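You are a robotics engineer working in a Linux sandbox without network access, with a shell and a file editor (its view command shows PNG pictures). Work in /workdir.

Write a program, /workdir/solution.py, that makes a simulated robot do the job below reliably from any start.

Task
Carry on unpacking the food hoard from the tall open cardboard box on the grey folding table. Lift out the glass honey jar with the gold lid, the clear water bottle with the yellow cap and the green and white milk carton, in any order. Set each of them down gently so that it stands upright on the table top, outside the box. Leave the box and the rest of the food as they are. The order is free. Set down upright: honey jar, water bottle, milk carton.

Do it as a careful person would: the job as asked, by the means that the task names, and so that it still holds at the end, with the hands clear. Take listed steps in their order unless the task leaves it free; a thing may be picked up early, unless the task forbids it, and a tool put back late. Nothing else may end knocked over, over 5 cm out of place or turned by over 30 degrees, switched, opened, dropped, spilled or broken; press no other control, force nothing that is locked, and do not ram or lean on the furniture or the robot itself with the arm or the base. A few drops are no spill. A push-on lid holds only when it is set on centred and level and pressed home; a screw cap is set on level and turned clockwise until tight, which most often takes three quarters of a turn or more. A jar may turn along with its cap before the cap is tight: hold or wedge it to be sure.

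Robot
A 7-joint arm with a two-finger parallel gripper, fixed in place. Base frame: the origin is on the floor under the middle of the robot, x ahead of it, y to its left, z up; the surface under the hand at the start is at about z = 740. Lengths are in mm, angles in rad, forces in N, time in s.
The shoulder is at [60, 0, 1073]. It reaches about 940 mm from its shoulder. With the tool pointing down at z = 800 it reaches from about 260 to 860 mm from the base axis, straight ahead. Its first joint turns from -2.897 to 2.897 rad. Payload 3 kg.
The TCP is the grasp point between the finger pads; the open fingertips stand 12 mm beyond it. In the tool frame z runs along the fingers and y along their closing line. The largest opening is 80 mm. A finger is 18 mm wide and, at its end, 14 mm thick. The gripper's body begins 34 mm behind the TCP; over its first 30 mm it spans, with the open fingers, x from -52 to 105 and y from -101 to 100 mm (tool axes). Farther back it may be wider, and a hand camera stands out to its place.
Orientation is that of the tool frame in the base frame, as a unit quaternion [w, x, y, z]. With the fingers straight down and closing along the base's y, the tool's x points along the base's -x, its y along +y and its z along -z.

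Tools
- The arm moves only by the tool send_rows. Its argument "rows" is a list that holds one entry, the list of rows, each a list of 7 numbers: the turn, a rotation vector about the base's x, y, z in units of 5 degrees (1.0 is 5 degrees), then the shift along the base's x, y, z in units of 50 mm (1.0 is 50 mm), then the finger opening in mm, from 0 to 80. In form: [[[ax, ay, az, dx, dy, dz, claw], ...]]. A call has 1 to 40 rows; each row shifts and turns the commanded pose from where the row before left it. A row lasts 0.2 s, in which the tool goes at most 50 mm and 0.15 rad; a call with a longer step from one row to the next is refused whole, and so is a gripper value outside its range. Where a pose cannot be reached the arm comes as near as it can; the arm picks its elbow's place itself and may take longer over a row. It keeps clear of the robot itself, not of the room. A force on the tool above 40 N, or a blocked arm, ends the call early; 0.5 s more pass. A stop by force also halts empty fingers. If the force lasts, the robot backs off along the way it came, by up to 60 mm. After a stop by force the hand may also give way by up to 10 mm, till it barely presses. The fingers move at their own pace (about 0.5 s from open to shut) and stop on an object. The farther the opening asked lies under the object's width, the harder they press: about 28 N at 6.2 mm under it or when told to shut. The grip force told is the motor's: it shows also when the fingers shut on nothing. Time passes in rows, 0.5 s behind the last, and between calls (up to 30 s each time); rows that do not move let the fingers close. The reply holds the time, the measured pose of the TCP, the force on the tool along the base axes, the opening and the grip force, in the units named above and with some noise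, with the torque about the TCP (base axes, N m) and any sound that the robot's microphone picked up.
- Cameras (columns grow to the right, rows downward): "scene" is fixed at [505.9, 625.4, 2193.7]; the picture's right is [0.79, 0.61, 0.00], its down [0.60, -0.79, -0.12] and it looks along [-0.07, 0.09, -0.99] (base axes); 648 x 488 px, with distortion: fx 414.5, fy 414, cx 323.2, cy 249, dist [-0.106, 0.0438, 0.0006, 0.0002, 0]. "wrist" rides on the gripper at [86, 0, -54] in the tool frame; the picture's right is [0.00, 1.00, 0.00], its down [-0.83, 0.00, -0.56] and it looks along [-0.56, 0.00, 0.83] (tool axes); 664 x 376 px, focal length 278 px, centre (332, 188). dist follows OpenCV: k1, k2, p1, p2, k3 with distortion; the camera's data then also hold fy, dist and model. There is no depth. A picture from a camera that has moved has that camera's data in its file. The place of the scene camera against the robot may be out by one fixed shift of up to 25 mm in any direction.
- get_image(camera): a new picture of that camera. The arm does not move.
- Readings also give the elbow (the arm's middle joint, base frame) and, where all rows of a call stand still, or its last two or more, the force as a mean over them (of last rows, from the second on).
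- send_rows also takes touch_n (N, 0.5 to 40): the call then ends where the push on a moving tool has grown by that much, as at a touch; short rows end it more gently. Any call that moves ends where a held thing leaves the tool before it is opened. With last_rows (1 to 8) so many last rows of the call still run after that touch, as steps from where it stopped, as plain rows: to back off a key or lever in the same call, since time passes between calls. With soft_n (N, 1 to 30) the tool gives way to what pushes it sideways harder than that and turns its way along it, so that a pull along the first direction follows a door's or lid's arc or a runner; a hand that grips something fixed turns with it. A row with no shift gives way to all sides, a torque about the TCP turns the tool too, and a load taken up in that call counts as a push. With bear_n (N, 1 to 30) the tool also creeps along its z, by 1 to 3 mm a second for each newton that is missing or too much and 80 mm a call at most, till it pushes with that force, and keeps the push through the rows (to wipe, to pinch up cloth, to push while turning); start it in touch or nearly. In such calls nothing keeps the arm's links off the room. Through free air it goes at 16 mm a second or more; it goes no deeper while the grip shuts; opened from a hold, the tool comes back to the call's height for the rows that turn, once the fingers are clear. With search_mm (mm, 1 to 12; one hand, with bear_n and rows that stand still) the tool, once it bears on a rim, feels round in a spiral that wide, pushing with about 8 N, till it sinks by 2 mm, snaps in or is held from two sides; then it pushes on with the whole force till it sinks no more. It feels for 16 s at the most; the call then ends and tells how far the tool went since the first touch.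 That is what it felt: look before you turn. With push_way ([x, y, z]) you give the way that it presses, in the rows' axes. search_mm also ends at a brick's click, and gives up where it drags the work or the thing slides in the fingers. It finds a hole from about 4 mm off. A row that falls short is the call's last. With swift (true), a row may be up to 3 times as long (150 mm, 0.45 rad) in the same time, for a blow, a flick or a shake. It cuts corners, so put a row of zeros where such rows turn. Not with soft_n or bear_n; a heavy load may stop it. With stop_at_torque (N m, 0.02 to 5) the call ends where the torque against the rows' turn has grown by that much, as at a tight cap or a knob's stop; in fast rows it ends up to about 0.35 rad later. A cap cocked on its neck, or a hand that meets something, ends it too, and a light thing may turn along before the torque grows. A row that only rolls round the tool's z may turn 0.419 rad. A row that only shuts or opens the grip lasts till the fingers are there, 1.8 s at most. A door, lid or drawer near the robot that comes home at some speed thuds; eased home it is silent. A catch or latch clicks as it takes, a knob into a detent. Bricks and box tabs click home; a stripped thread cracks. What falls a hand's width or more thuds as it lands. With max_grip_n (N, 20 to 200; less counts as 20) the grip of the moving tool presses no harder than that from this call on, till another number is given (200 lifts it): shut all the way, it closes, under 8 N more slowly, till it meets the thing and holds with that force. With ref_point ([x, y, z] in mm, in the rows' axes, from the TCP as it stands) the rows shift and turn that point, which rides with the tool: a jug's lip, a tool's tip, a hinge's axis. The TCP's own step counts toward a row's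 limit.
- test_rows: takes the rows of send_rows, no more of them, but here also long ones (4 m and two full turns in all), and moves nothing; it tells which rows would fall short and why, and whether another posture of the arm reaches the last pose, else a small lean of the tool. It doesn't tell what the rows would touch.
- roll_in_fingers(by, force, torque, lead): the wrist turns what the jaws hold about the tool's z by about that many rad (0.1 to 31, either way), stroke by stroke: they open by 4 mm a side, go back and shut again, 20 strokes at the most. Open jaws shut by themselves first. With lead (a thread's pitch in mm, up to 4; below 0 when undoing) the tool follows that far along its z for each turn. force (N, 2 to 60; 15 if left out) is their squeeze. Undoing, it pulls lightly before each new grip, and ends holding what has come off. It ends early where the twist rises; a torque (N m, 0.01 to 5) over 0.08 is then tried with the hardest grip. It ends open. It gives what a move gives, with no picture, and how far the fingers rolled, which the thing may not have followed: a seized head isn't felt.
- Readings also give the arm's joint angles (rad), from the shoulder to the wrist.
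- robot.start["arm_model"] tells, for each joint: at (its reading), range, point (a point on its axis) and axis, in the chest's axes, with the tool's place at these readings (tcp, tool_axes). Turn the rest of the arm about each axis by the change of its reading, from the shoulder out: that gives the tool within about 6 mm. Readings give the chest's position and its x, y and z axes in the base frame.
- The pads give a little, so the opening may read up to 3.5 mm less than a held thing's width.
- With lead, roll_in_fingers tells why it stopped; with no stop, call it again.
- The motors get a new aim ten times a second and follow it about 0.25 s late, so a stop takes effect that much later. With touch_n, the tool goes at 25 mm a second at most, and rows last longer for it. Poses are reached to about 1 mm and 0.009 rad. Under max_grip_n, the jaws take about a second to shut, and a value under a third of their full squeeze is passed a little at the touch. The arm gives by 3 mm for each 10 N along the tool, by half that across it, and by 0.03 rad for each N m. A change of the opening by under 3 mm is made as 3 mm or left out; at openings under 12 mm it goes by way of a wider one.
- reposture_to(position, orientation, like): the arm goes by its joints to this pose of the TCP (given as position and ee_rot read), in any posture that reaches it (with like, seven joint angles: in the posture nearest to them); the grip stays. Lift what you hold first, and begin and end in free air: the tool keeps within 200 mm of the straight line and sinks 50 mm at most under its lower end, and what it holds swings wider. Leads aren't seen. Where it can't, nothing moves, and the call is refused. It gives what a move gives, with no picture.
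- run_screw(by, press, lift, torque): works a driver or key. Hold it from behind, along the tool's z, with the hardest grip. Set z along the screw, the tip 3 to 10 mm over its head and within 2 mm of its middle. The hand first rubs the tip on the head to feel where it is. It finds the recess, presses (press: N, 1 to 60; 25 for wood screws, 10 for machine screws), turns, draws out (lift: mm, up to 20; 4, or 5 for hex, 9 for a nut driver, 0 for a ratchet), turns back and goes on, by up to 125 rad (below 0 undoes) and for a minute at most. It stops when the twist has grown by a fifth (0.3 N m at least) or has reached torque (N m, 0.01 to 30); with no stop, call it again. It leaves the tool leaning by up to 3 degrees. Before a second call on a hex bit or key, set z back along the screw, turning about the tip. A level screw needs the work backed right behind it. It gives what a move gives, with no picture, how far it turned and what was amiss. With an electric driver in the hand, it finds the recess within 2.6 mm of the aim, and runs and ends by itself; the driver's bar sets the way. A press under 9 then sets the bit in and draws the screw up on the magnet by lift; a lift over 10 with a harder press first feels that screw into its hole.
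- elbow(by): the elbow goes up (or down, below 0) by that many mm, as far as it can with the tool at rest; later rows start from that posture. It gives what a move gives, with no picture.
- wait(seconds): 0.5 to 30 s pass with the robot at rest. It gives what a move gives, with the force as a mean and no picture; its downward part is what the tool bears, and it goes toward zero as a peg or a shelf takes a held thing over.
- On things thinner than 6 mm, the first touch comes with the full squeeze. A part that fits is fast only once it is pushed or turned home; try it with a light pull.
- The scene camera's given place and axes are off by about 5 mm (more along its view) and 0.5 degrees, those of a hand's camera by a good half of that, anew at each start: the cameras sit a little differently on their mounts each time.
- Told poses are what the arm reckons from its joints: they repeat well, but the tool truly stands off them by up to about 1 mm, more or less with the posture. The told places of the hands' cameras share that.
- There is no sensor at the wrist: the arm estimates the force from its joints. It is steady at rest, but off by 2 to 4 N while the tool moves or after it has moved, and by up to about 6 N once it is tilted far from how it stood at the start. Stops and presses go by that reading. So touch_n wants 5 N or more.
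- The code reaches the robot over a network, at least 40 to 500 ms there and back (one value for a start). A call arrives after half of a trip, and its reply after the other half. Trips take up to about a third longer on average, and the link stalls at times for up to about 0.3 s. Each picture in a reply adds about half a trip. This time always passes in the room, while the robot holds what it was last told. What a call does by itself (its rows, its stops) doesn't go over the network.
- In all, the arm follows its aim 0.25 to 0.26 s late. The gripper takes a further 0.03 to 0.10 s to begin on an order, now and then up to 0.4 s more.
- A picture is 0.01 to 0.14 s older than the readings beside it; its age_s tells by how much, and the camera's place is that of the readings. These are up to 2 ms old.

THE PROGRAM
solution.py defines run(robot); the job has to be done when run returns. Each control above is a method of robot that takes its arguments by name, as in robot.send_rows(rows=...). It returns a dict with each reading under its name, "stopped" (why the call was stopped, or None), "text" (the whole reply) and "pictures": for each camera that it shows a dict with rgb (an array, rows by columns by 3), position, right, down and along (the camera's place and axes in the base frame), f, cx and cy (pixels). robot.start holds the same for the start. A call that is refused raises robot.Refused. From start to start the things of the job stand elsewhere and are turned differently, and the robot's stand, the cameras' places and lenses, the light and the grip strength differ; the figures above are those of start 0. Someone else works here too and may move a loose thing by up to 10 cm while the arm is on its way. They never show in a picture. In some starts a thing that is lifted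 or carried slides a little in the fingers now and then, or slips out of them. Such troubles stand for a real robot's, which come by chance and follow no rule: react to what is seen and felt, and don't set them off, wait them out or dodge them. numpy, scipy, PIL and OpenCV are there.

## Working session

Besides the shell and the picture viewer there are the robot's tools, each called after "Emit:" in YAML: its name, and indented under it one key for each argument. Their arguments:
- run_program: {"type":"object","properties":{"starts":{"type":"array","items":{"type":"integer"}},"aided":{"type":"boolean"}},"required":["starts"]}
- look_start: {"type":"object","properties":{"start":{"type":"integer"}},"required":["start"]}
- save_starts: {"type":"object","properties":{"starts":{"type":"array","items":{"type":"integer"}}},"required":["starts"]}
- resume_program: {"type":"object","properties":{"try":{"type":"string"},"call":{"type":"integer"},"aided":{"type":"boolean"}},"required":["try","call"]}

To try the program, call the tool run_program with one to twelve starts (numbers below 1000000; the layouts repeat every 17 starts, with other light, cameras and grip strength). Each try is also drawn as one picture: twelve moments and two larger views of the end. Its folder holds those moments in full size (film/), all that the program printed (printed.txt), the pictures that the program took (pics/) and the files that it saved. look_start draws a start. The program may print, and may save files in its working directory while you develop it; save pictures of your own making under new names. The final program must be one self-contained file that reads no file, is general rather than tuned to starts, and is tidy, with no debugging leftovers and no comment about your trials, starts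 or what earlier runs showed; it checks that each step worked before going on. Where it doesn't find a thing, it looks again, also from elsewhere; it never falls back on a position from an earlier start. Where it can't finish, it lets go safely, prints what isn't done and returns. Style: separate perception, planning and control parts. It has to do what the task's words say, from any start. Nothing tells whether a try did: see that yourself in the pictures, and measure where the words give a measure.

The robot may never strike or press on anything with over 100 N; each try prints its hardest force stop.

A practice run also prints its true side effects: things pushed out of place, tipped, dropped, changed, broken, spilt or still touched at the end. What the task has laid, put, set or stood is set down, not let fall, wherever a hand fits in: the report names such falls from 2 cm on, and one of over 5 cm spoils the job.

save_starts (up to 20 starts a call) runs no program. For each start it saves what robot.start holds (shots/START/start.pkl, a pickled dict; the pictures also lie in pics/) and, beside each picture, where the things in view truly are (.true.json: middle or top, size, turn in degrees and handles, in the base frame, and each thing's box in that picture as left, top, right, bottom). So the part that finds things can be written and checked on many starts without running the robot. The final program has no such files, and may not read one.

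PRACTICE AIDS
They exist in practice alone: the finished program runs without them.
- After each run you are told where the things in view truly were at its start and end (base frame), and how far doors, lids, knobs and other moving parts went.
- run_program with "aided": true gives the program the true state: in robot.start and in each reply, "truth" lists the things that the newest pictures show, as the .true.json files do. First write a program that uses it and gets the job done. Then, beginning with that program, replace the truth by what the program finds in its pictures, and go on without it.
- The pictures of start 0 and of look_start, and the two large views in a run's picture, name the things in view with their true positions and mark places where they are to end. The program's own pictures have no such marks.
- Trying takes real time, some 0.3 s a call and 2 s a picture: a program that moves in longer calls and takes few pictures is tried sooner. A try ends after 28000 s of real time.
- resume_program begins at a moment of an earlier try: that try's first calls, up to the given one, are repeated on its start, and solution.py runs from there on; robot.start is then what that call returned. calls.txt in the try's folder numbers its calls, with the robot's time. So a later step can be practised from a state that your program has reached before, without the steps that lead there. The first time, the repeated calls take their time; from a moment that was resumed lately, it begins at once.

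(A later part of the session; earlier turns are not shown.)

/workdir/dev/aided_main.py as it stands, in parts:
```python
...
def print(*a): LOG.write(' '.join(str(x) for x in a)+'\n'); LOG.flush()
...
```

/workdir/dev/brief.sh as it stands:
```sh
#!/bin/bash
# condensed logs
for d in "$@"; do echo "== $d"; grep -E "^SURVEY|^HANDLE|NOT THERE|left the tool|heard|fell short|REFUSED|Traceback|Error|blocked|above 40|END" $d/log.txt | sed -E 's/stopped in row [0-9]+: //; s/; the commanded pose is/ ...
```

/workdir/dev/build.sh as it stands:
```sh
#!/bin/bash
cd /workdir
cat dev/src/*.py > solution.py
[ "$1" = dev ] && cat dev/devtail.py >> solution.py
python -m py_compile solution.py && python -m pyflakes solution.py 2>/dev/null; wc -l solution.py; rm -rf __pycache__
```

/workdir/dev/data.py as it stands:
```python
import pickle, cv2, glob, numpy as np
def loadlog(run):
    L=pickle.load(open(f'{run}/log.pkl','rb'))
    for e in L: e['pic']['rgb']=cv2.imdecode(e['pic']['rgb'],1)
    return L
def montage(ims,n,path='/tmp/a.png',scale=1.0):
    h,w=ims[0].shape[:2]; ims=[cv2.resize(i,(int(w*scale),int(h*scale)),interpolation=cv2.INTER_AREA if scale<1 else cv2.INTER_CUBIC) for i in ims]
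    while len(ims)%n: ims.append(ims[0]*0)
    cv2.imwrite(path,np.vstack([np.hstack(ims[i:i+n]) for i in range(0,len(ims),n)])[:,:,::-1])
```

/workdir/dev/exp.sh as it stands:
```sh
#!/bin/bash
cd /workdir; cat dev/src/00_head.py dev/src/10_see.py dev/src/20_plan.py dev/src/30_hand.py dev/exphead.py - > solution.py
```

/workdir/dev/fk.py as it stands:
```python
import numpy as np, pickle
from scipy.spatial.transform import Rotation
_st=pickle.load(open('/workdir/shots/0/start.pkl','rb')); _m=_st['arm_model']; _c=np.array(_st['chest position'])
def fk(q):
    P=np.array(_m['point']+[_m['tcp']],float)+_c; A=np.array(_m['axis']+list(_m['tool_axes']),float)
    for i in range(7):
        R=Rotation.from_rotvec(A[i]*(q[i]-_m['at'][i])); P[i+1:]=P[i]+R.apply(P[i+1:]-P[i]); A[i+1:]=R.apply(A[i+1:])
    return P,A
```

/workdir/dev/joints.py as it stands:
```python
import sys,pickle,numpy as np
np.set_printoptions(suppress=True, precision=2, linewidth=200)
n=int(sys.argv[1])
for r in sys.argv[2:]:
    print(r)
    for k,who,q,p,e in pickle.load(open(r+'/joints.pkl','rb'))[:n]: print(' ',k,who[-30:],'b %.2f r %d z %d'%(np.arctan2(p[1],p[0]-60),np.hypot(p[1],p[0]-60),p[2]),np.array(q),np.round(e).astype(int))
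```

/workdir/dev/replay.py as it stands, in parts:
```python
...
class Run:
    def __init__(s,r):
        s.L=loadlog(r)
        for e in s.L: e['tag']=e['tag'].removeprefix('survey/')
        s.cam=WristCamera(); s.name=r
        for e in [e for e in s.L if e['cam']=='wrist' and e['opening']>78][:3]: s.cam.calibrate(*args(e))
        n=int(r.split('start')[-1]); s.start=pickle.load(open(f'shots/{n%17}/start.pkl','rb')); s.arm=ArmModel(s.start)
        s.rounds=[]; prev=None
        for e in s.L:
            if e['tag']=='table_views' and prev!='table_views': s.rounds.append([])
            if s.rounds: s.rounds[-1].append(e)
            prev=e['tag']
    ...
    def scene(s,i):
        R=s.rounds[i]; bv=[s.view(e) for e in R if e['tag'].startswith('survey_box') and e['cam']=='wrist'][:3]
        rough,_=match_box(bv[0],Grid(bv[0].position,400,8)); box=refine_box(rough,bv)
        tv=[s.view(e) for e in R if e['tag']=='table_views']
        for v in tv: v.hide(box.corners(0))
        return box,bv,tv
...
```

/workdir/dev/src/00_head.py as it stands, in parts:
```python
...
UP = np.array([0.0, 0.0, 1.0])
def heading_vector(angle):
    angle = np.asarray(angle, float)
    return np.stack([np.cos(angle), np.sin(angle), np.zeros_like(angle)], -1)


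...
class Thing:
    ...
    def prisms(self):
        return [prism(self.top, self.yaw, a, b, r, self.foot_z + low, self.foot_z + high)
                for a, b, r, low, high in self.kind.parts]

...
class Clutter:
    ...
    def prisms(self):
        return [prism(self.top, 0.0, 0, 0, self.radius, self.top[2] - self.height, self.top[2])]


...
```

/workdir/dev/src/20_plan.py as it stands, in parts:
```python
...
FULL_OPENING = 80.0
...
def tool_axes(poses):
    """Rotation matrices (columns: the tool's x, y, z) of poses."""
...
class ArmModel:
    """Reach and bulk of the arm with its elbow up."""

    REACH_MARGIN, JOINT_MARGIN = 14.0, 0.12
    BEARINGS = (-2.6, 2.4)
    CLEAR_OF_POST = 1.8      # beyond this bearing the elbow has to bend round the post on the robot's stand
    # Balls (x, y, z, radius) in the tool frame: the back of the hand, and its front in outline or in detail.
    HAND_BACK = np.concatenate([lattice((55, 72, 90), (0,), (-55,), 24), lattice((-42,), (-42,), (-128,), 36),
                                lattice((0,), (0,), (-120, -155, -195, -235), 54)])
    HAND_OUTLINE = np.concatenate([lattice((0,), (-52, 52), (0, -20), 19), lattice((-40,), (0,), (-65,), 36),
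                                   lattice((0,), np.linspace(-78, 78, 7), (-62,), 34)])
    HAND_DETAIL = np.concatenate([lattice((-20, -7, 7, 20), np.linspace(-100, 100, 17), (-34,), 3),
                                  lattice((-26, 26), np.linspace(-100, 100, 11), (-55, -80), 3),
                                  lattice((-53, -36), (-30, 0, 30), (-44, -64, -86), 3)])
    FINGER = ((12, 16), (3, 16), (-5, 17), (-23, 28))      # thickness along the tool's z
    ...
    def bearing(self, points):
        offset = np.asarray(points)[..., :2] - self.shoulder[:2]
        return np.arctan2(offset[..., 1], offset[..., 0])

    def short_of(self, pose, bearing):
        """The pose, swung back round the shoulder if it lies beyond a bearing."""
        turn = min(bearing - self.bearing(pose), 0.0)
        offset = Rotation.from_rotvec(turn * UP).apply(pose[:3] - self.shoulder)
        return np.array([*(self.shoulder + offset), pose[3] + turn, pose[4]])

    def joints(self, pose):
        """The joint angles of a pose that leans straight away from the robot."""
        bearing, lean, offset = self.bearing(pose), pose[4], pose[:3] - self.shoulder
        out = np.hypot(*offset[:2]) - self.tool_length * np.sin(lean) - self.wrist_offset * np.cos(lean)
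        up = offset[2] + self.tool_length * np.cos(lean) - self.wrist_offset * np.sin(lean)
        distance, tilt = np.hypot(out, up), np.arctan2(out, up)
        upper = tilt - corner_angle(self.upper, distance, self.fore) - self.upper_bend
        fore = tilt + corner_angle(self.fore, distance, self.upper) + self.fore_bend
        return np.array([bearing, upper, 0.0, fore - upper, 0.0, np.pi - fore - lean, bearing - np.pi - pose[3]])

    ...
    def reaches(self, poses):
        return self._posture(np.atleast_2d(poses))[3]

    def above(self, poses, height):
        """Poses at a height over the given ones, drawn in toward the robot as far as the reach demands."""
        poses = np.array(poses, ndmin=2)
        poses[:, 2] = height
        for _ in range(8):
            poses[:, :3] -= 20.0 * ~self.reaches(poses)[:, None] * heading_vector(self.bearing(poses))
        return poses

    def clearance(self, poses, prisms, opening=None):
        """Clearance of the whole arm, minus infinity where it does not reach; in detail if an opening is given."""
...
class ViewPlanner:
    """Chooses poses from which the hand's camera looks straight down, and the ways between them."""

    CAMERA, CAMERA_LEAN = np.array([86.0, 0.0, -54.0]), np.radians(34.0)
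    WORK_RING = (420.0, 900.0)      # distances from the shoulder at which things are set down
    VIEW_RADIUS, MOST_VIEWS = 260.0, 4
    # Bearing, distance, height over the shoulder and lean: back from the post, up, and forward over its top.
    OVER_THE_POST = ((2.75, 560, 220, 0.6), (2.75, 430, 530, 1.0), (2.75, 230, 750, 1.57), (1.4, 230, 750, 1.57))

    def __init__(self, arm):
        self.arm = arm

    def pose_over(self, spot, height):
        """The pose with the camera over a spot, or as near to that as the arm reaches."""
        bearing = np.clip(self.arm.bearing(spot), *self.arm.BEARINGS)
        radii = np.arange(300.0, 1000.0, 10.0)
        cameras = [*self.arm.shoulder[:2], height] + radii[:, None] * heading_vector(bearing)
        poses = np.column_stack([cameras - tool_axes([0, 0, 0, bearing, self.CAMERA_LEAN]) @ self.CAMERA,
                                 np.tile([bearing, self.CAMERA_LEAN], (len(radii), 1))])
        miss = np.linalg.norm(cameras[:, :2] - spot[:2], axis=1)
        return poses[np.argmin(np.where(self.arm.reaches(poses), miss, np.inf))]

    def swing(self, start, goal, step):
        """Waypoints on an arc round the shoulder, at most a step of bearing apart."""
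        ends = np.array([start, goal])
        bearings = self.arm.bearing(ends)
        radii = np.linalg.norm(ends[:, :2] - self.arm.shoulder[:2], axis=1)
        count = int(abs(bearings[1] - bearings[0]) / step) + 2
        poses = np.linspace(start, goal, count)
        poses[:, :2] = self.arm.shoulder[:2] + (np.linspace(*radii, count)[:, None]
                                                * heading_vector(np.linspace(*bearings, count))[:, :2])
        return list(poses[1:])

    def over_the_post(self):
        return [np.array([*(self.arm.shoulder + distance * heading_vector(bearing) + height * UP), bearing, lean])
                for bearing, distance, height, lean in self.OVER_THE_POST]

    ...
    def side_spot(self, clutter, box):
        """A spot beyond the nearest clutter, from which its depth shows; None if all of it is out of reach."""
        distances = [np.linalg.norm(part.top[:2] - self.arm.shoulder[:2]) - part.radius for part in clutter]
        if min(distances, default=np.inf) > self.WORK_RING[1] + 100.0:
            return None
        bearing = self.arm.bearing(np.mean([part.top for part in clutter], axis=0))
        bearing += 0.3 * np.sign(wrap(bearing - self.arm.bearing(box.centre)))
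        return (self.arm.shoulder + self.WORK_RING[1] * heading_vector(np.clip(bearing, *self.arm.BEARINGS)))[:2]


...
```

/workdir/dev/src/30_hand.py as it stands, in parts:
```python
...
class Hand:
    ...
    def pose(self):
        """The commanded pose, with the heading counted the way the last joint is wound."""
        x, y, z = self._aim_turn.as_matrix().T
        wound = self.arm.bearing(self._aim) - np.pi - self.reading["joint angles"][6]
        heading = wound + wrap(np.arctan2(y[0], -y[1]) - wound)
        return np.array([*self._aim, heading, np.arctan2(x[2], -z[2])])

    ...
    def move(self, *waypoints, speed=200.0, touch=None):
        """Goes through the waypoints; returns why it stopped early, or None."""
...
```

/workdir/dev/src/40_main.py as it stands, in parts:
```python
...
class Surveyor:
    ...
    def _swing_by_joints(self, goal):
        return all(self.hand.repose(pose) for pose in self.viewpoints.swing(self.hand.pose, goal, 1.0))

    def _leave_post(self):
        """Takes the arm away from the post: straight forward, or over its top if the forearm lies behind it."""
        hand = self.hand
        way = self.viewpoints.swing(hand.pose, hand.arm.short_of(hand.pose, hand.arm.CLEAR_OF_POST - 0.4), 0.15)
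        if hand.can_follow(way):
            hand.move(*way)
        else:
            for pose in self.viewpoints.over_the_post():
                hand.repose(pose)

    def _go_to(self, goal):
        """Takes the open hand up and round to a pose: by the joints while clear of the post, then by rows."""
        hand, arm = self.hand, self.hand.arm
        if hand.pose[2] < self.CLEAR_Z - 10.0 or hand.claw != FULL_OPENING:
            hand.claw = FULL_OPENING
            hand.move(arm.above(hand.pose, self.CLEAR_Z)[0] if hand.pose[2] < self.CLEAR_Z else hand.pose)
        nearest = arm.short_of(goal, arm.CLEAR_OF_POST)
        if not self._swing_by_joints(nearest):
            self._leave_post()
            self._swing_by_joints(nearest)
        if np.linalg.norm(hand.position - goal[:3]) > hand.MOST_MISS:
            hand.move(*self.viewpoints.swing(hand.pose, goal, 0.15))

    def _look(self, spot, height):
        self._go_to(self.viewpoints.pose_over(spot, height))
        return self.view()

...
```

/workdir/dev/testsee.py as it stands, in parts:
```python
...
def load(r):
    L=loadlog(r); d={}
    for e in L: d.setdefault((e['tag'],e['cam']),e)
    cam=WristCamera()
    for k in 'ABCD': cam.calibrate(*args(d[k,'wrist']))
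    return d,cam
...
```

Emit:
run_program:
  starts: [49,87,121,236]
  aided: true

```text
start 49: the program ran to its end; ended at 283 s after 148 calls; force stops 0; side effects: none; picture: runs/026_start49/film.png
truly, at the start (base frame, mm): honey jar middle [-12.0, 778.0, 1011.0], turned -90.0 degrees; folding table top [-155.0, 890.0, 740.0], turned -90.0 degrees; water bottle middle [105.0, 798.0, 960.0], turned -90.0 degrees; long life milk carton middle [173.0, 758.0, 955.0], turned -90.0 degrees; tuck flap middle [51.0, 558.0, 1047.0], turned to 3.0 degrees (shut 0.0, open 90.0); cardboard box lid middle [58.0, 631.0, 1029.0], turned to 180.1 degrees (shut 0.0, open 180.0)
truly, at the end (base frame, mm): honey jar middle [-283.0, 601.0, 788.0], turned -69.0 degrees; folding table top [-155.0, 890.0, 740.0], turned -90.0 degrees; water bottle middle [-319.0, 721.0, 846.0], turned -60.0 degrees; long life milk carton middle [-400.0, 540.0, 841.0], turned -49.0 degrees; cardboard box lid middle [58.0, 631.0, 1028.0], turned to 180.4 degrees (shut 0.0, open 180.0); locking tongue middle [65.0, 871.0, 1017.0], turned to -6.0 degrees (shut 0.0, open 60.0); locking tab middle [65.0, 859.0, 1001.0], turned to -0.1 degrees (shut 0.0, open 90.0); tuck flap middle [51.0, 558.0, 1046.0], turned to 3.0 degrees (shut 0.0, open 90.0); can of kidney beans middle [-13.0, 785.0, 908.0], turned 20.0 degrees; tall cardboard box middle [63.0, 773.0, 885.0], turned -90.0 degrees; lid middle [-319.0, 721.0, 950.0], turned -60.0 degrees; trail meal pouch middle [45.0, 773.0, 838.0], turned -90.0 degrees; can of tomatoes middle [104.0, 799.0, 798.0], turned -90.0 degrees; can of tomatoes middle [174.0, 758.0, 798.0], turned -90.0 degrees
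truly, parts that move: tuck flap turns from 0 (shut) to 90 (open) degrees: 3 at the start, 3 to 3 on the way, 3 at the end; cardboard box lid turns from 0 (shut) to 180 (open) degrees: 180.1 at the start, 180.1 to 180.4 on the way, 180.4 at the end; locking tongue turns from 0 (shut) to 60 (open) degrees: -6 at the start, -6 to -6 on the way, -6 at the end; locking tab turns from 0 (shut) to 90 (open) degrees: -0 at the start, -0.1 to -0 on the way, -0.1 at the end
Done: the honey jar, the water bottle and the milk carton stand on the table.

start 87: the program ran to its end; ended at 270 s after 122 calls; force stops 0; side effects: none; picture: runs/026_start87/film.png
truly, at the start (base frame, mm): honey jar middle [-12.0, 737.0, 1011.0], turned -90.0 degrees; folding table top [-155.0, 890.0, 740.0], turned -90.0 degrees; water bottle middle [105.0, 757.0, 960.0], turned -90.0 degrees; long life milk carton middle [174.0, 717.0, 955.0], turned -90.0 degrees; tuck flap middle [51.0, 517.0, 1047.0], turned to 3.0 degrees (shut 0.0, open 90.0)
truly, at the end (base frame, mm): honey jar middle [-421.0, 559.0, 788.0], turned -100.0 degrees; folding table top [-155.0, 890.0, 740.0], turned -90.0 degrees; water bottle middle [-302.0, 703.0, 846.0], turned -60.0 degrees; long life milk carton middle [-220.0, 462.0, 841.0], turned -103.0 degrees; cardboard box lid middle [58.0, 590.0, 1028.0], turned to 180.5 degrees (shut 0.0, open 180.0); locking tongue middle [65.0, 830.0, 1017.0], turned to -6.0 degrees (shut 0.0, open 60.0); locking tab middle [65.0, 818.0, 1001.0], turned to -0.1 degrees (shut 0.0, open 90.0); tuck flap middle [51.0, 517.0, 1046.0], turned to 3.0 degrees (shut 0.0, open 90.0); can of kidney beans middle [-13.0, 743.0, 908.0], turned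 20.0 degrees; tall cardboard box middle [63.0, 732.0, 885.0], turned -90.0 degrees; trail meal pouch middle [45.0, 732.0, 838.0], turned -90.0 degrees; can of tomatoes middle [174.0, 717.0, 798.0], turned -90.0 degrees; can of tomatoes middle [105.0, 757.0, 798.0], turned -90.0 degrees; can of kidney beans middle [-13.0, 744.0, 798.0], turned -50.0 degrees
truly, parts that move: tuck flap turns from 0 (shut) to 90 (open) degrees: 3 at the start, 3 to 3 on the way, 3 at the end; cardboard box lid turns from 0 (shut) to 180 (open) degrees: 180.1 at the start, 180.1 to 180.5 on the way, 180.5 at the end; locking tongue turns from 0 (shut) to 60 (open) degrees: -6 at the start, -6 to -6 on the way, -6 at the end; locking tab turns from 0 (shut) to 90 (open) degrees: -0 at the start, -0.1 to -0 on the way, -0.1 at the end
Done: the honey jar, the water bottle and the milk carton stand on the table.

start 121: the program ran to its end; ended at 276 s after 137 calls; force stops 0; side effects: none; picture: runs/026_start121/film.png
truly, at the start (base frame, mm): honey jar middle [-12.0, 737.0, 1011.0], turned -90.0 degrees; folding table top [-155.0, 890.0, 740.0], turned -90.0 degrees; water bottle middle [105.0, 757.0, 960.0], turned -90.0 degrees; long life milk carton middle [174.0, 717.0, 955.0], turned -90.0 degrees; tuck flap middle [51.0, 517.0, 1047.0], turned to 3.0 degrees (shut 0.0, open 90.0); cardboard box lid middle [58.0, 590.0, 1029.0], turned to 180.1 degrees (shut 0.0, open 180.0); lid middle [-12.0, 737.0, 1056.0], turned -90.0 degrees
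truly, at the end (base frame, mm): honey jar middle [-259.0, 539.0, 788.0], turned -74.0 degrees; folding table top [-155.0, 890.0, 740.0], turned -90.0 degrees; water bottle middle [-298.0, 702.0, 846.0], turned -61.0 degrees; long life milk carton middle [-401.0, 582.0, 841.0], turned -96.0 degrees; cardboard box lid middle [58.0, 590.0, 1028.0], turned to 180.5 degrees (shut 0.0, open 180.0); locking tongue middle [65.0, 830.0, 1017.0], turned to -6.0 degrees (shut 0.0, open 60.0); locking tab middle [65.0, 818.0, 1001.0], turned to -0.1 degrees (shut 0.0, open 90.0); tuck flap middle [51.0, 517.0, 1046.0], turned to 3.0 degrees (shut 0.0, open 90.0); can of kidney beans middle [-13.0, 743.0, 908.0], turned 20.0 degrees; tall cardboard box middle [63.0, 732.0, 885.0], turned -90.0 degrees; lid middle [-298.0, 702.0, 950.0], turned -61.0 degrees; trail meal pouch middle [45.0, 732.0, 838.0], turned -90.0 degrees; can of kidney beans middle [-13.0, 744.0, 798.0], turned -50.0 degrees; can of tomatoes middle [105.0, 757.0, 798.0], turned -90.0 degrees; can of tomatoes middle [174.0, 717.0, 798.0], turned -90.0 degrees
truly, parts that move: tuck flap turns from 0 (shut) to 90 (open) degrees: 3 at the start, 3 to 3 on the way, 3 at the end; cardboard box lid turns from 0 (shut) to 180 (open) degrees: 180.1 at the start, 180.1 to 180.5 on the way, 180.5 at the end; locking tongue turns from 0 (shut) to 60 (open) degrees: -6 at the start, -6 to -6 on the way, -6 at the end; locking tab turns from 0 (shut) to 90 (open) degrees: -0 at the start, -0.1 to -0 on the way, -0.1 at the end
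Done: the honey jar, the water bottle and the milk carton stand on the table.

start 236: the program ran to its end; ended at 365 s after 165 calls; force stops 0; side effects: none; picture: runs/026_start236/film.png
truly, at the start (base frame, mm): honey jar middle [-12.0, 778.0, 1011.0], turned -90.0 degrees; folding table top [-155.0, 890.0, 740.0], turned -90.0 degrees; water bottle middle [105.0, 798.0, 960.0], turned -90.0 degrees; long life milk carton middle [174.0, 758.0, 955.0], turned -90.0 degrees; tuck flap middle [51.0, 558.0, 1047.0], turned to 3.0 degrees (shut 0.0, open 90.0); cardboard box lid middle [58.0, 631.0, 1029.0], turned to 180.1 degrees (shut 0.0, open 180.0); lid middle [-12.0, 778.0, 1056.0], turned -90.0 degrees; lid middle [105.0, 798.0, 1063.0], turned -90.0 degrees; lid middle [174.0, 758.0, 1054.0], turned -90.0 degrees; can of kidney beans middle [-13.0, 784.0, 908.0], turned 20.0 degrees; locking tab middle [65.0, 859.0, 1001.0], turned to -0.0 degrees (shut 0.0, open 90.0); locking tongue middle [65.0, 871.0, 1017.0], turned to -6.0 degrees (shut 0.0, open 60.0); tall cardboard box middle [63.0, 773.0, 885.0], turned -90.0 degrees
truly, at the end (base frame, mm): honey jar middle [-279.0, 603.0, 788.0], turned -71.0 degrees; folding table top [-155.0, 890.0, 740.0], turned -90.0 degrees; water bottle middle [-313.0, 723.0, 846.0], turned -61.0 degrees; long life milk carton middle [-400.0, 541.0, 841.0], turned -49.0 degrees; cardboard box lid middle [57.0, 631.0, 1028.0], turned to 180.5 degrees (shut 0.0, open 180.0); locking tongue middle [65.0, 871.0, 1017.0], turned to -6.0 degrees (shut 0.0, open 60.0); locking tab middle [65.0, 859.0, 1001.0], turned to -0.1 degrees (shut 0.0, open 90.0); tuck flap middle [51.0, 558.0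, 1046.0], turned to 3.0 degrees (shut 0.0, open 90.0); can of kidney beans middle [-14.0, 785.0, 908.0], turned 20.0 degrees; tall cardboard box middle [63.0, 773.0, 885.0], turned -90.0 degrees; lid middle [-313.0, 723.0, 950.0], turned -61.0 degrees; trail meal pouch middle [45.0, 773.0, 838.0], turned -90.0 degrees; can of kidney beans middle [-14.0, 785.0, 798.0], turned -50.0 degrees; can of tomatoes middle [104.0, 799.0, 798.0], turned -90.0 degrees; can of tomatoes middle [173.0, 759.0, 798.0], turned -90.0 degrees
truly, parts that move: tuck flap turns from 0 (shut) to 90 (open) degrees: 3 at the start, 3 to 3 on the way, 3 at the end; cardboard box lid turns from 0 (shut) to 180 (open) degrees: 180.1 at the start, 180.1 to 180.5 on the way, 180.5 at the end; locking tab turns from 0 (shut) to 90 (open) degrees: -0 at the start, -0.1 to -0 on the way, -0.1 at the end; locking tongue turns from 0 (shut) to 60 (open) degrees: -6 at the start, -6 to -6 on the way, -6 at the end
Done: the honey jar, the water bottle and the milk carton stand on the table.
```

```bash
cd /workdir; dev/brief.sh runs/026_* | grep -v SURVEY | cut -c1-170; cat > dev/armgap.py <<'E'
import sys; sys.path.insert(0,'dev')
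from replay import *
from fk import fk
np.set_printoptions(precision=2)
for r in sys.argv[1:]:
    R=Run(r); box=R.scene(0)[0]; worst=[]
    for k,who,q,p,e in pickle.load(open(r+'/joints.pkl','rb')):
        P,A=fk(q); F=ArmModel.FOREARM
        left=-A[5] if np.dot(np.cross(UP,A[4]),A[5])<0 else A[5]
        c=np.vstack([P[5]-F[:,:1]*A[4]+F[:,1:2]*left,P[3]]); rad=np.append(F[:,2],85)
        g=clearance(c[None],np.column_stack([0*rad,0*rad,rad]),box.prisms())[0]
        worst.append((round(g),k,who,np.array(q),np.round(e)))
    print(r); seen=set()
    for w in sorted(worst,key=lambda w:w[0]):
        if w[2] not in seen and len(seen)<3: seen.add(w[2]); print('  ',*w)
E
python dev/armgap.py runs/026_*
```

```text
== runs/026_start121
REFUSED it found no way there; nothing moved
REFUSED it found no way there; nothing moved
HANDLE water bottle [ 103.8  756.1 1051.6] h 0 lean 20 open 42.0 short 2.0 rim False place [-300.   700.   938.8] merit 39
HANDLE honey jar [ -13.4  736.7 1034.7] h 0 lean 5 open 80.0 short 0.0 rim False place [-260.  540.  812.] merit 46
HANDLE-EASE milk carton [ 173.3  716.1 1045.3] h 9 lean 15 open 80.0 short 17.0 rim True place [-400.  580.  919.] merit 39
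HANDLE milk carton [ 157.1  716.7 1031.8] h 8 lean 10 open 72.0 short 3.0 rim False place [-400.  580.  919.] merit 39
END t 275.6
== runs/026_start236
  12 survey/survey_table/table_views/go_to/swing_by_joints repose t23 [15.3, 414.7, 1311.8] o 80.0 g 0.1 F [-0.9, -2.0, 1.2] q3 0.0  the arm was blocked (arm near the rob
  18 survey/survey_table/table_views/go_to rows t36 [-194.3, 585.4, 1286.9] o 80.0 g 0.1 F [0.7, -0.2, -0.5] q3 -0.8  the arm was blocked (arm near the robot's body); the
HANDLE honey jar [ -12.9  777.7 1039.4] h 0 lean 15 open 80.0 short 5.0 rim False place [-280.   600.   816.9] merit 37
  41 survey/survey_table/table_views/go_to/swing_by_joints repose t97 [-148.7, 596.5, 1269.2] o 80.0 g 0.2 F [-0.7, -0.4, 0.5] q3 0.2  the arm was blocked (arm near the r
  45 survey/survey_table/table_views/go_to/swing_by_joints repose t106 [-4.1, 477.2, 1312.5] o 80.0 g 0.1 F [-0.6, -0.9, 0.0] q3 0.0  the arm was blocked (arm near the ro
  51 survey/survey_table/table_views/go_to rows t118 [-198.6, 582.7, 1287.5] o 80.0 g 0.1 F [-1.6, -0.4, -0.2] q3 -0.6  the arm was blocked (arm near the robot's body); t
HANDLE water bottle [ 103.7  797.5 1052.7] h 0 lean 30 open 42.0 short 3.0 rim False place [-320.   720.   939.6] merit 35
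  76 survey/survey_table/table_views/go_to/swing_by_joints repose t182 [-17.2, 479.2, 1308.8] o 79.5 g 0.1 F [0.0, 0.0, -1.8] q3 0.0  the arm was blocked (arm near the ro
HANDLE-EASE milk carton [ 174.   757.5 1046.7] h 9 lean 25 open 80.0 short 18.0 rim True place [-400.   540.   916.8] merit 38
  106 survey/survey_table/table_views/go_to/swing_by_joints repose t247 [-56.4, 551.4, 1304.8] o 80.0 g 0.1 F [0.5, -2.5, -0.4] q3 0.1  the arm was blocked now the measur
  112 survey/survey_table/table_views/go_to rows t261 [-195.8, 584.1, 1286.5] o 80.0 g 0.1 F [-1.0, -2.6, -0.5] q3 -0.7  the arm was blocked (arm near the robot's body); 
HANDLE milk carton [ 156.1  757.1 1029.6] h 7 lean 20 open 80.0 short 1.0 rim False place [-400.   540.   916.8] merit 38
  135 survey/survey_table/table_views/go_to/swing_by_joints repose t322 [-328.5, 572.2, 1205.4] o 80.0 g 0.1 F [-0.4, -1.6, -2.0] q3 0.5  the arm was blocked (arm near th
  140 survey/survey_table/table_views/go_to/swing_by_joints repose t335 [-179.5, 531.8, 1304.7] o 80.0 g 0.1 F [-1.7, -1.6, 0.9] q3 -0.4  the arm was blocked (arm near th
  143 survey/survey_table/table_views/go_to rows t343 [-162.1, 598.1, 1286.9] o 80.0 g 0.1 F [-0.7, -1.9, 0.6] q3 -0.5  the arm was blocked (arm near the robot's body); t
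  148 survey/survey_table/table_views/go_to/swing_by_joints repose t350 [-105.3, 611.3, 1320.5] o 80.0 g 0.0 F [-0.3, -1.7, 2.1] q3 0.1  the arm was blocked (arm near the
END t 364.4
== runs/026_start49
REFUSED it found no way there; nothing moved
HANDLE honey jar [ -13.1  777.1 1039.8] h 0 lean 15 open 80.0 short 5.0 rim False place [-280.   600.   816.9] merit 37
HANDLE water bottle [ 103.5  796.5 1052.1] h 0 lean 30 open 42.0 short 3.0 rim False place [-320.   720.   939.6] merit 35
HANDLE-EASE milk carton [ 173.8  756.7 1045.6] h 8 lean 25 open 80.0 short 18.0 rim True place [-400.   540.   916.8] merit 37
HANDLE milk carton [ 160.1  756.3 1028.3] h 7 lean 20 open 72.0 short 1.0 rim False place [-400.   540.   916.8] merit 37
END t 283.0
== runs/026_start87
REFUSED it found no way there; nothing moved
REFUSED it found no way there; nothing moved
HANDLE water bottle [ 104.3  755.9 1050.8] h 0 lean 20 open 42.0 short 2.0 rim False place [-300.   700.   938.8] merit 39
HANDLE-EASE milk carton [ 174.1  715.7 1044.2] h 9 lean 15 open 80.0 short 16.0 rim True place [-220.  460.  919.] merit 37
HANDLE honey jar [ -13.1  737.3 1033.4] h 0 lean 5 open 80.0 short 0.0 rim False place [-420.  560.  812.] merit 47
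HANDLE milk carton [ 160.8  716.6 1031. ] h 7 lean 10 open 72.0 short 3.0 rim False place [-220.  460.  919.] merit 37
END t 269.9Traceback (most recent call last):
  File "/workdir/dev/armgap.py", line 6, in <module>
    R=Run(r); box=R.scene(0)[0]; worst=[]
                  ~~~~~~~^^^
  File "/workdir/dev/replay.py", line 22, in scene
    R=s.rounds[i]; bv=[s.view(e) for e in R if e['tag'].startswith('survey_box') and e['cam']=='wrist'][:3]
      ~~~~~~~~^^^
IndexError: list index out of range
```

```bash
cd /workdir; grep blocked runs/026_start236/log.txt | cut -c1-330 | head -3; grep -l "blocked" runs/*/log.txt; python dev/joints.py 16 runs/026_start236 runs/026_start49;  python dev/joints.py 200 runs/026_start236 | grep -E "^  (3[89]|4[0-9]|5[01]|13[3-9]|14[0-9]) "
```

```text
  12 survey/survey_table/table_views/go_to/swing_by_joints repose t23 [15.3, 414.7, 1311.8] o 80.0 g 0.1 F [-0.9, -2.0, 1.2] q3 0.0  the arm was blocked (arm near the robot's body); the commanded pose is
  18 survey/survey_table/table_views/go_to rows t36 [-194.3, 585.4, 1286.9] o 80.0 g 0.1 F [0.7, -0.2, -0.5] q3 -0.8  stopped in row 6: the arm was blocked (arm near the robot's body); the
  41 survey/survey_table/table_views/go_to/swing_by_joints repose t97 [-148.7, 596.5, 1269.2] o 80.0 g 0.2 F [-0.7, -0.4, 0.5] q3 0.2  the arm was blocked (arm near the robot's body); the commanded pose is
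runs/026_start236/log.txt
runs/026_start236
  2 survey/survey_box/go_to b 1.84 r 514 z 1190 [ 1.06 -0.21  0.7   1.94  0.14  1.36  1.73] [  12   23 1395]
  3 rvey_box/go_to/swing_by_joints b 1.58 r 679 z 1287 [ 1.47  0.05  0.11  1.67 -0.01  0.83 -3.14] [  61   98 1384]
  5 ox_views/go_to/swing_by_joints b 1.68 r 738 z 1186 [ 1.67  0.26  0.    1.65  0.    0.64 -3.14] [  44  159 1358]
  7 ox_views/go_to/swing_by_joints b 1.45 r 748 z 1186 [ 1.48  0.29 -0.04  1.6   0.02  0.66 -3.16] [  79  169 1352]
  10 le_views/go_to/swing_by_joints b 1.69 r 378 z 1287 [ 1.69 -0.9  -0.    2.49 -0.    0.95 -3.14] [  84 -194 1335]
  12 le_views/go_to/swing_by_joints b 1.68 r 417 z 1311 [ 1.67 -0.76  0.01  2.35  0.    0.95 -3.09] [  75 -156 1359]
  13 e/table_views/go_to/leave_post b 1.40 r 416 z 1313 [ 1.5  -0.76 -0.07  2.34 -0.11  0.96 -3.03] [  55 -158 1359]
  14 le_views/go_to/swing_by_joints b 1.80 r 688 z 1287 [ 1.69  0.08  0.12  1.63 -0.01  0.84 -3.13] [  38  106 1381]
  15 survey_table/table_views/go_to b 1.97 r 688 z 1286 [ 1.75  0.08  0.23  1.63 -0.04  0.84 -3.12] [  23  101 1381]
  17 le_views/go_to/swing_by_joints b 1.80 r 639 z 1286 [ 1.63 -0.08  0.17  1.82  0.02  0.81 -3.15] [  43   56 1394]
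  18 survey_table/table_views/go_to b 1.98 r 638 z 1286 [ 2.79 -0.11 -0.77  1.82 -0.13  0.81 -3.05] [  58   62 1394]
  20 le_views/go_to/swing_by_joints b 1.80 r 569 z 1287 [ 1.78 -0.29  0.02  2.05  0.01  0.79 -3.15] [  61  -12 1399]
  21 survey_table/table_views/go_to b 2.13 r 567 z 1287 [ 2.85 -0.37 -0.61  2.04 -0.35  0.83 -2.9 ] [ 124   31 1392]
  23 rvey_box/go_to/swing_by_joints b 1.57 r 678 z 1287 [ 1.72  0.05 -0.15  1.67  0.01  0.83 -3.15] [  59   98 1385]
  25 ox_views/go_to/swing_by_joints b 1.45 r 738 z 1186 [ 1.39  0.26  0.07  1.65 -0.03  0.64 -3.12] [  83  159 1357]
  27 ox_views/go_to/swing_by_joints b 1.68 r 738 z 1187 [ 1.68  0.26  0.01  1.65 -0.    0.64 -3.14] [  43  159 1358]
runs/026_start49
  2 ey/survey_box/go_to/leave_post b 2.75 r 559 z 1293 [ 2.69 -0.32  0.05  2.06  0.03  0.8  -3.16] [  78  -14 1399]
  3 ey/survey_box/go_to/leave_post b 2.75 r 430 z 1602 [ 2.7  -0.54  0.03  1.62  0.03  1.06 -3.16] [ 141  -41 1387]
  4 ey/survey_box/go_to/leave_post b 2.75 r 231 z 1822 [ 2.72 -0.66  0.01  1.28  0.03  0.96 -3.16] [ 178  -54 1373]
  5 ey/survey_box/go_to/leave_post b 1.40 r 229 z 1823 [ 1.41 -0.66 -0.    1.27 -0.01  0.96 -3.14] [  40 -127 1373]
  6 rvey_box/go_to/swing_by_joints b 1.55 r 679 z 1287 [ 1.42  0.05  0.13  1.67 -0.01  0.83 -3.14] [  64   98 1385]
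  8 ox_views/go_to/swing_by_joints b 1.45 r 749 z 1186 [ 1.42  0.29  0.03  1.6  -0.01  0.66 -3.14] [  83  168 1352]
  10 ox_views/go_to/swing_by_joints b 1.67 r 739 z 1187 [ 1.67  0.26  0.01  1.64 -0.    0.65 -3.15] [  44  160 1357]
  13 le_views/go_to/swing_by_joints b 1.59 r 389 z 1287 [ 1.61 -0.86 -0.01  2.47 -0.02  0.94 -3.13] [  69 -186 1341]
  15 le_views/go_to/swing_by_joints b 1.80 r 699 z 1286 [ 1.69  0.12  0.12  1.58 -0.02  0.85 -3.13] [  36  117 1377]
  16 survey_table/table_views/go_to b 1.86 r 698 z 1288 [ 1.71  0.12  0.16  1.58 -0.03  0.84 -3.12] [  30  115 1377]
  18 le_views/go_to/swing_by_joints b 1.80 r 618 z 1287 [ 1.76 -0.14  0.03  1.89  0.01  0.79 -3.15] [  50   36 1397]
  19 survey_table/table_views/go_to b 2.03 r 618 z 1286 [ 2.67 -0.17 -0.6   1.89 -0.15  0.8  -3.04] [  69   47 1396]
  21 le_views/go_to/swing_by_joints b 1.80 r 518 z 1286 [ 1.81 -0.45 -0.01  2.19  0.    0.8  -3.15] [  76  -60 1394]
  22 survey_table/table_views/go_to b 2.08 r 517 z 1287 [ 2.74 -0.54 -0.53  2.18 -0.44  0.87 -2.83] [ 168    0 1381]
  24 rvey_box/go_to/swing_by_joints b 1.57 r 679 z 1287 [ 1.67  0.05 -0.11  1.67  0.01  0.83 -3.15] [  59   99 1384]
  26 ox_views/go_to/swing_by_joints b 1.45 r 738 z 1187 [ 1.41  0.26  0.04  1.65 -0.02  0.64 -3.13] [  82  158 1358]
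  38 let_go b 2.09 r 690 z 820 [ 1.96  0.69  0.12  1.84 -0.19  0.36 -3.01] [ -49  241 1264]
  39 let_go b 2.09 r 690 z 890 [ 1.91  0.56  0.18  1.87 -0.18  0.47 -3.02] [ -33  217 1299]
  40 survey_table/table_views/go_to b 2.09 r 689 z 1190 [ 1.87  0.26  0.25  1.51 -0.07  1.12 -3.1 ] [  -6  145 1358]
  41 le_views/go_to/swing_by_joints b 1.91 r 631 z 1269 [ 1.69 -0.04  0.21  1.76  0.04  0.96 -3.08] [  35   65 1392]
  42 e/table_views/go_to/leave_post b 1.40 r 632 z 1263 [ 1.38 -0.03  0.03  1.76 -0.04  0.97 -3.05] [  71   71 1392]
  43 le_views/go_to/swing_by_joints b 1.69 r 378 z 1286 [ 1.7  -0.9  -0.01  2.49 -0.01  0.96 -3.13] [  85 -194 1334]
  45 le_views/go_to/swing_by_joints b 1.70 r 481 z 1312 [ 1.63 -0.53  0.04  2.15  0.09  0.99 -3.11] [  62  -87 1388]
  46 e/table_views/go_to/leave_post b 1.40 r 479 z 1314 [ 1.45 -0.53 -0.03  2.15 -0.07  0.99 -3.03] [  51  -88 1387]
  47 le_views/go_to/swing_by_joints b 1.80 r 688 z 1287 [ 1.62  0.08  0.19  1.63 -0.02  0.84 -3.13] [  39  106 1381]
  48 survey_table/table_views/go_to b 1.97 r 688 z 1287 [ 1.68  0.09  0.3   1.63 -0.04  0.84 -3.13] [  24  102 1381]
  50 le_views/go_to/swing_by_joints b 1.80 r 638 z 1286 [ 1.75 -0.08  0.05  1.82  0.    0.81 -3.14] [  46   56 1394]
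  51 survey_table/table_views/go_to b 1.99 r 637 z 1287 [ 2.61 -0.1  -0.59  1.82 -0.09  0.81 -3.09] [  52   58 1394]
  133 let_go b 2.28 r 710 z 986 [ 1.74  0.5   0.59  1.81 -0.46  0.59 -2.85] [ -20  202 1317]
  134 survey_table/table_views/go_to b 2.28 r 710 z 1189 [ 1.68  0.34  0.72  1.51 -0.28  1.02 -2.99] [ -11  157 1351]
  135 le_views/go_to/swing_by_joints b 2.17 r 691 z 1205 [ 1.76  0.17  0.46  1.67 -0.21  0.88 -3.11] [   0  118 1372]
  136 e/table_views/go_to/leave_post b 1.40 r 689 z 1203 [ 1.19  0.16  0.23  1.67 -0.01  0.88 -3.21] [  91  127 1372]
  137 le_views/go_to/swing_by_joints b 1.80 r 569 z 1287 [ 1.77 -0.29  0.02  2.05  0.01  0.79 -3.14] [  60  -12 1399]
  138 survey_table/table_views/go_to b 2.13 r 568 z 1287 [ 2.85 -0.37 -0.61  2.05 -0.35  0.82 -2.91] [ 124   30 1392]
  140 le_views/go_to/swing_by_joints b 1.99 r 583 z 1304 [ 2.43 -0.27 -0.38  1.97 -0.2   0.83 -2.99] [  89   16 1398]
  141 e/table_views/go_to/leave_post b 1.40 r 582 z 1305 [ 2.13 -0.32 -0.63  1.96 -0.32  0.85 -2.91] [ 120   -5 1394]
  142 le_views/go_to/swing_by_joints b 1.80 r 639 z 1286 [ 1.79 -0.08  0.01  1.82  0.    0.8  -3.14] [  47   56 1394]
  143 survey_table/table_views/go_to b 1.93 r 638 z 1286 [ 2.46 -0.09 -0.51  1.83 -0.07  0.8  -3.1 ] [  53   58 1394]
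  145 le_views/go_to/swing_by_joints b 1.80 r 688 z 1286 [ 1.76  0.08  0.04  1.63 -0.01  0.84 -3.14] [  36  106 1381]
  146 survey_table/table_views/go_to b 1.97 r 688 z 1287 [ 1.82  0.08  0.15  1.63 -0.02  0.84 -3.13] [  21  101 1381]
  148 le_views/go_to/swing_by_joints b 1.83 r 633 z 1320 [ 1.71 -0.1   0.13  1.77 -0.04  0.85 -2.98] [  43   49 1395]
  149 e/table_views/go_to/leave_post b 1.41 r 633 z 1315 [ 1.45 -0.09 -0.02  1.77 -0.12  0.87 -2.94] [  68   53 1395]
```

```bash
cd /workdir; python dev/joints.py 300 runs/026_* | grep -E "^runs|deliver " ; sed -i "s/for e in s.L: e\['tag'\]=e\['tag'\].removeprefix('survey\/')/for e in s.L: e['tag']=e['tag'].removeprefix('survey\/').removeprefix('survey_table\/')/" dev/replay.py; python dev/armgap.py runs/026_*
```

```text
runs/026_start121
  34 deliver b 2.05 r 787 z 976 [ 1.84  0.69  0.26  1.44 -0.24  0.69 -3.01] [ -31  248 1265]
  61 deliver b 2.11 r 627 z 850 [ 1.98  0.52  0.13  1.99 -0.13  0.56 -3.05] [ -40  205 1307]
  115 deliver b 2.24 r 741 z 957 [ 2.05  0.67  0.28  1.45 -0.37  0.95 -2.14] [ -79  218 1273]
runs/026_start236
  36 deliver b 2.09 r 689 z 854 [ 1.96  0.62  0.13  1.86 -0.17  0.41 -3.04] [ -45  228 1283]
  69 deliver b 2.06 r 814 z 976 [ 1.91  0.72  0.18  1.44 -0.22  0.47 -3.  ] [ -44  250 1256]
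  130 deliver b 2.28 r 710 z 955 [ 1.78  0.54  0.53  1.82 -0.48  0.53 -2.83] [ -28  210 1307]
runs/026_start49
  37 deliver b 2.09 r 689 z 855 [ 1.96  0.62  0.13  1.86 -0.15  0.42 -3.04] [ -44  227 1283]
  67 deliver b 2.06 r 813 z 977 [ 1.96  0.72  0.12  1.45 -0.16  0.46 -3.05] [ -50  246 1258]
  125 deliver b 2.28 r 708 z 954 [ 1.78  0.54  0.54  1.83 -0.48  0.53 -2.84] [ -27  209 1308]
runs/026_start87
  31 deliver b 2.05 r 786 z 977 [ 1.83  0.69  0.28  1.44 -0.25  0.69 -3.01] [ -29  249 1265]
  79 deliver b 2.28 r 737 z 849 [ 2.13  0.83  0.21  1.43 -0.29  0.84 -2.19] [-107  235 1227]
  103 deliver b 2.12 r 538 z 956 [ 0.86  0.31  1.29  2.29 -0.65  0.74 -1.87] [  77  142 1367]
runs/026_start121
   47 62 deliver/lower [ 1.97  0.59  0.13  1.97 -0.15  0.5  -3.04] [ -45.  221. 1289.]
   47 63 let_go [ 1.97  0.59  0.13  1.97 -0.15  0.5  -3.04] [ -45.  221. 1290.]
   48 61 deliver [ 1.98  0.52  0.13  1.99 -0.13  0.56 -3.05] [ -40.  205. 1307.]
runs/026_start236
   51 70 deliver/lower [ 1.93  0.78  0.15  1.45 -0.22  0.4  -3.  ] [ -51.  257. 1241.]
   51 71 let_go [ 1.93  0.78  0.15  1.45 -0.22  0.4  -3.  ] [ -51.  257. 1241.]
   57 36 deliver [ 1.96  0.62  0.13  1.86 -0.17  0.41 -3.04] [ -45.  228. 1283.]
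runs/026_start49
   51 68 deliver/lower [ 1.95  0.78  0.13  1.45 -0.19  0.4  -3.02] [ -54.  256. 1241.]
   51 69 let_go [ 1.95  0.78  0.13  1.45 -0.19  0.4  -3.02] [ -54.  256. 1241.]
   55 37 deliver [ 1.96  0.62  0.13  1.86 -0.15  0.42 -3.04] [ -44.  227. 1283.]
runs/026_start87
   51 32 deliver/lower [ 1.85  0.74  0.24  1.45 -0.26  0.62 -2.99] [ -35.  256. 1252.]
   52 33 let_go [ 1.85  0.74  0.24  1.45 -0.26  0.62 -2.99] [ -35.  256. 1252.]
   75 31 deliver [ 1.83  0.69  0.28  1.44 -0.25  0.69 -3.01] [ -29.  249. 1265.]
```

```bash
cd /workdir; python - <<'E'
p='dev/src/20_plan.py'; s=open(p).read()
s=s.replace('''    BEARINGS = (-2.6, 2.4)
    CLEAR_OF_POST = 1.8      # beyond this bearing the elbow has to bend round the post on the robot's stand
''','''    BEARINGS = (-2.6, 2.4)   # the post on the robot's stand is beyond the last
''')
s=s.replace('''    # Bearing, distance, height over the shoulder and lean''','''    CLEAR_OF_POST = {520.0: 1.4, 720.0: 1.7}      # by the camera's distance, the last bearing clear of the post's head
    # Bearing, distance, height over the shoulder and lean''')
a=s.index('        bearing = np.clip(self.arm.bearing(spot), *self.arm.BEARINGS)'); b=s.index('    def swing(')
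s=s[:a]+'''        radii = np.arange(300.0, 1000.0, 10.0)
        bearings = np.clip(self.arm.bearing(spot), self.arm.BEARINGS[0], np.interp(radii, *zip(*self.CLEAR_OF_POST.items())))
        cameras = [*self.arm.shoulder[:2], height] + radii[:, None] * heading_vector(bearings)
        poses = np.column_stack([cameras, bearings, np.full(len(radii), self.CAMERA_LEAN)])
        poses[:, :3] -= tool_axes(poses) @ self.CAMERA
        miss = np.linalg.norm(cameras[:, :2] - spot[:2], axis=1)
        return poses[np.argmin(np.where(self.arm.reaches(poses), miss, np.inf))]

'''+s[b:]
s=s.replace("heading_vector(np.clip(bearing, *self.arm.BEARINGS)))[:2]","heading_vector(np.clip(bearing, *self.arm.BEARINGS)))[:2]")
s=s.replace('''    def over_the_post(self):''','''    def is_near_post(self, pose):
        return self.arm.bearing(pose) > max(self.CLEAR_OF_POST.values()) + 0.05

    def away_from_post(self, pose):
        """Waypoints that swing a pose, as it is, round to a bearing well clear of the post."""
        turn = min(min(self.CLEAR_OF_POST.values()) - self.arm.bearing(pose), 0.0)
        offset = Rotation.from_rotvec(turn * UP).apply(pose[:3] - self.arm.shoulder)
        return self.swing(pose, np.array([*(self.arm.shoulder + offset), pose[3] + turn, pose[4]]), 0.15)

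    def over_the_post(self):''')
a=s.index('    def short_of('); b=s.index('    def joints(')
s=s[:a]+s[b:]
open(p,'w').write(s)
p='dev/src/40_main.py'; s=open(p).read()
s=s.replace('''        way = self.viewpoints.swing(hand.pose, hand.arm.short_of(hand.pose, hand.arm.CLEAR_OF_POST - 0.4), 0.15)
''','''        way = self.viewpoints.away_from_post(hand.pose)
''')
a=s.index('    def _go_to('); b=s.index('    def _look(self')
s=s[:a]+'''    def _go_to(self, goal):
        """Takes the open hand up and round to a pose, by the joints where that can be done."""
        hand = self.hand
        if hand.pose[2] < self.CLEAR_Z - 10.0 or hand.claw != FULL_OPENING:
            hand.claw = FULL_OPENING
            hand.move(hand.arm.above(hand.pose, self.CLEAR_Z)[0] if hand.pose[2] < self.CLEAR_Z else hand.pose)
        if self.viewpoints.is_near_post(hand.pose) or not self._swing_by_joints(goal):
            self._leave_post()
            if not self._swing_by_joints(goal):
                hand.move(*self.viewpoints.swing(hand.pose, goal, 0.15))

'''+s[b:]
open(p,'w').write(s)
E
dev/build.sh dev
```

```text
1449 solution.py
```

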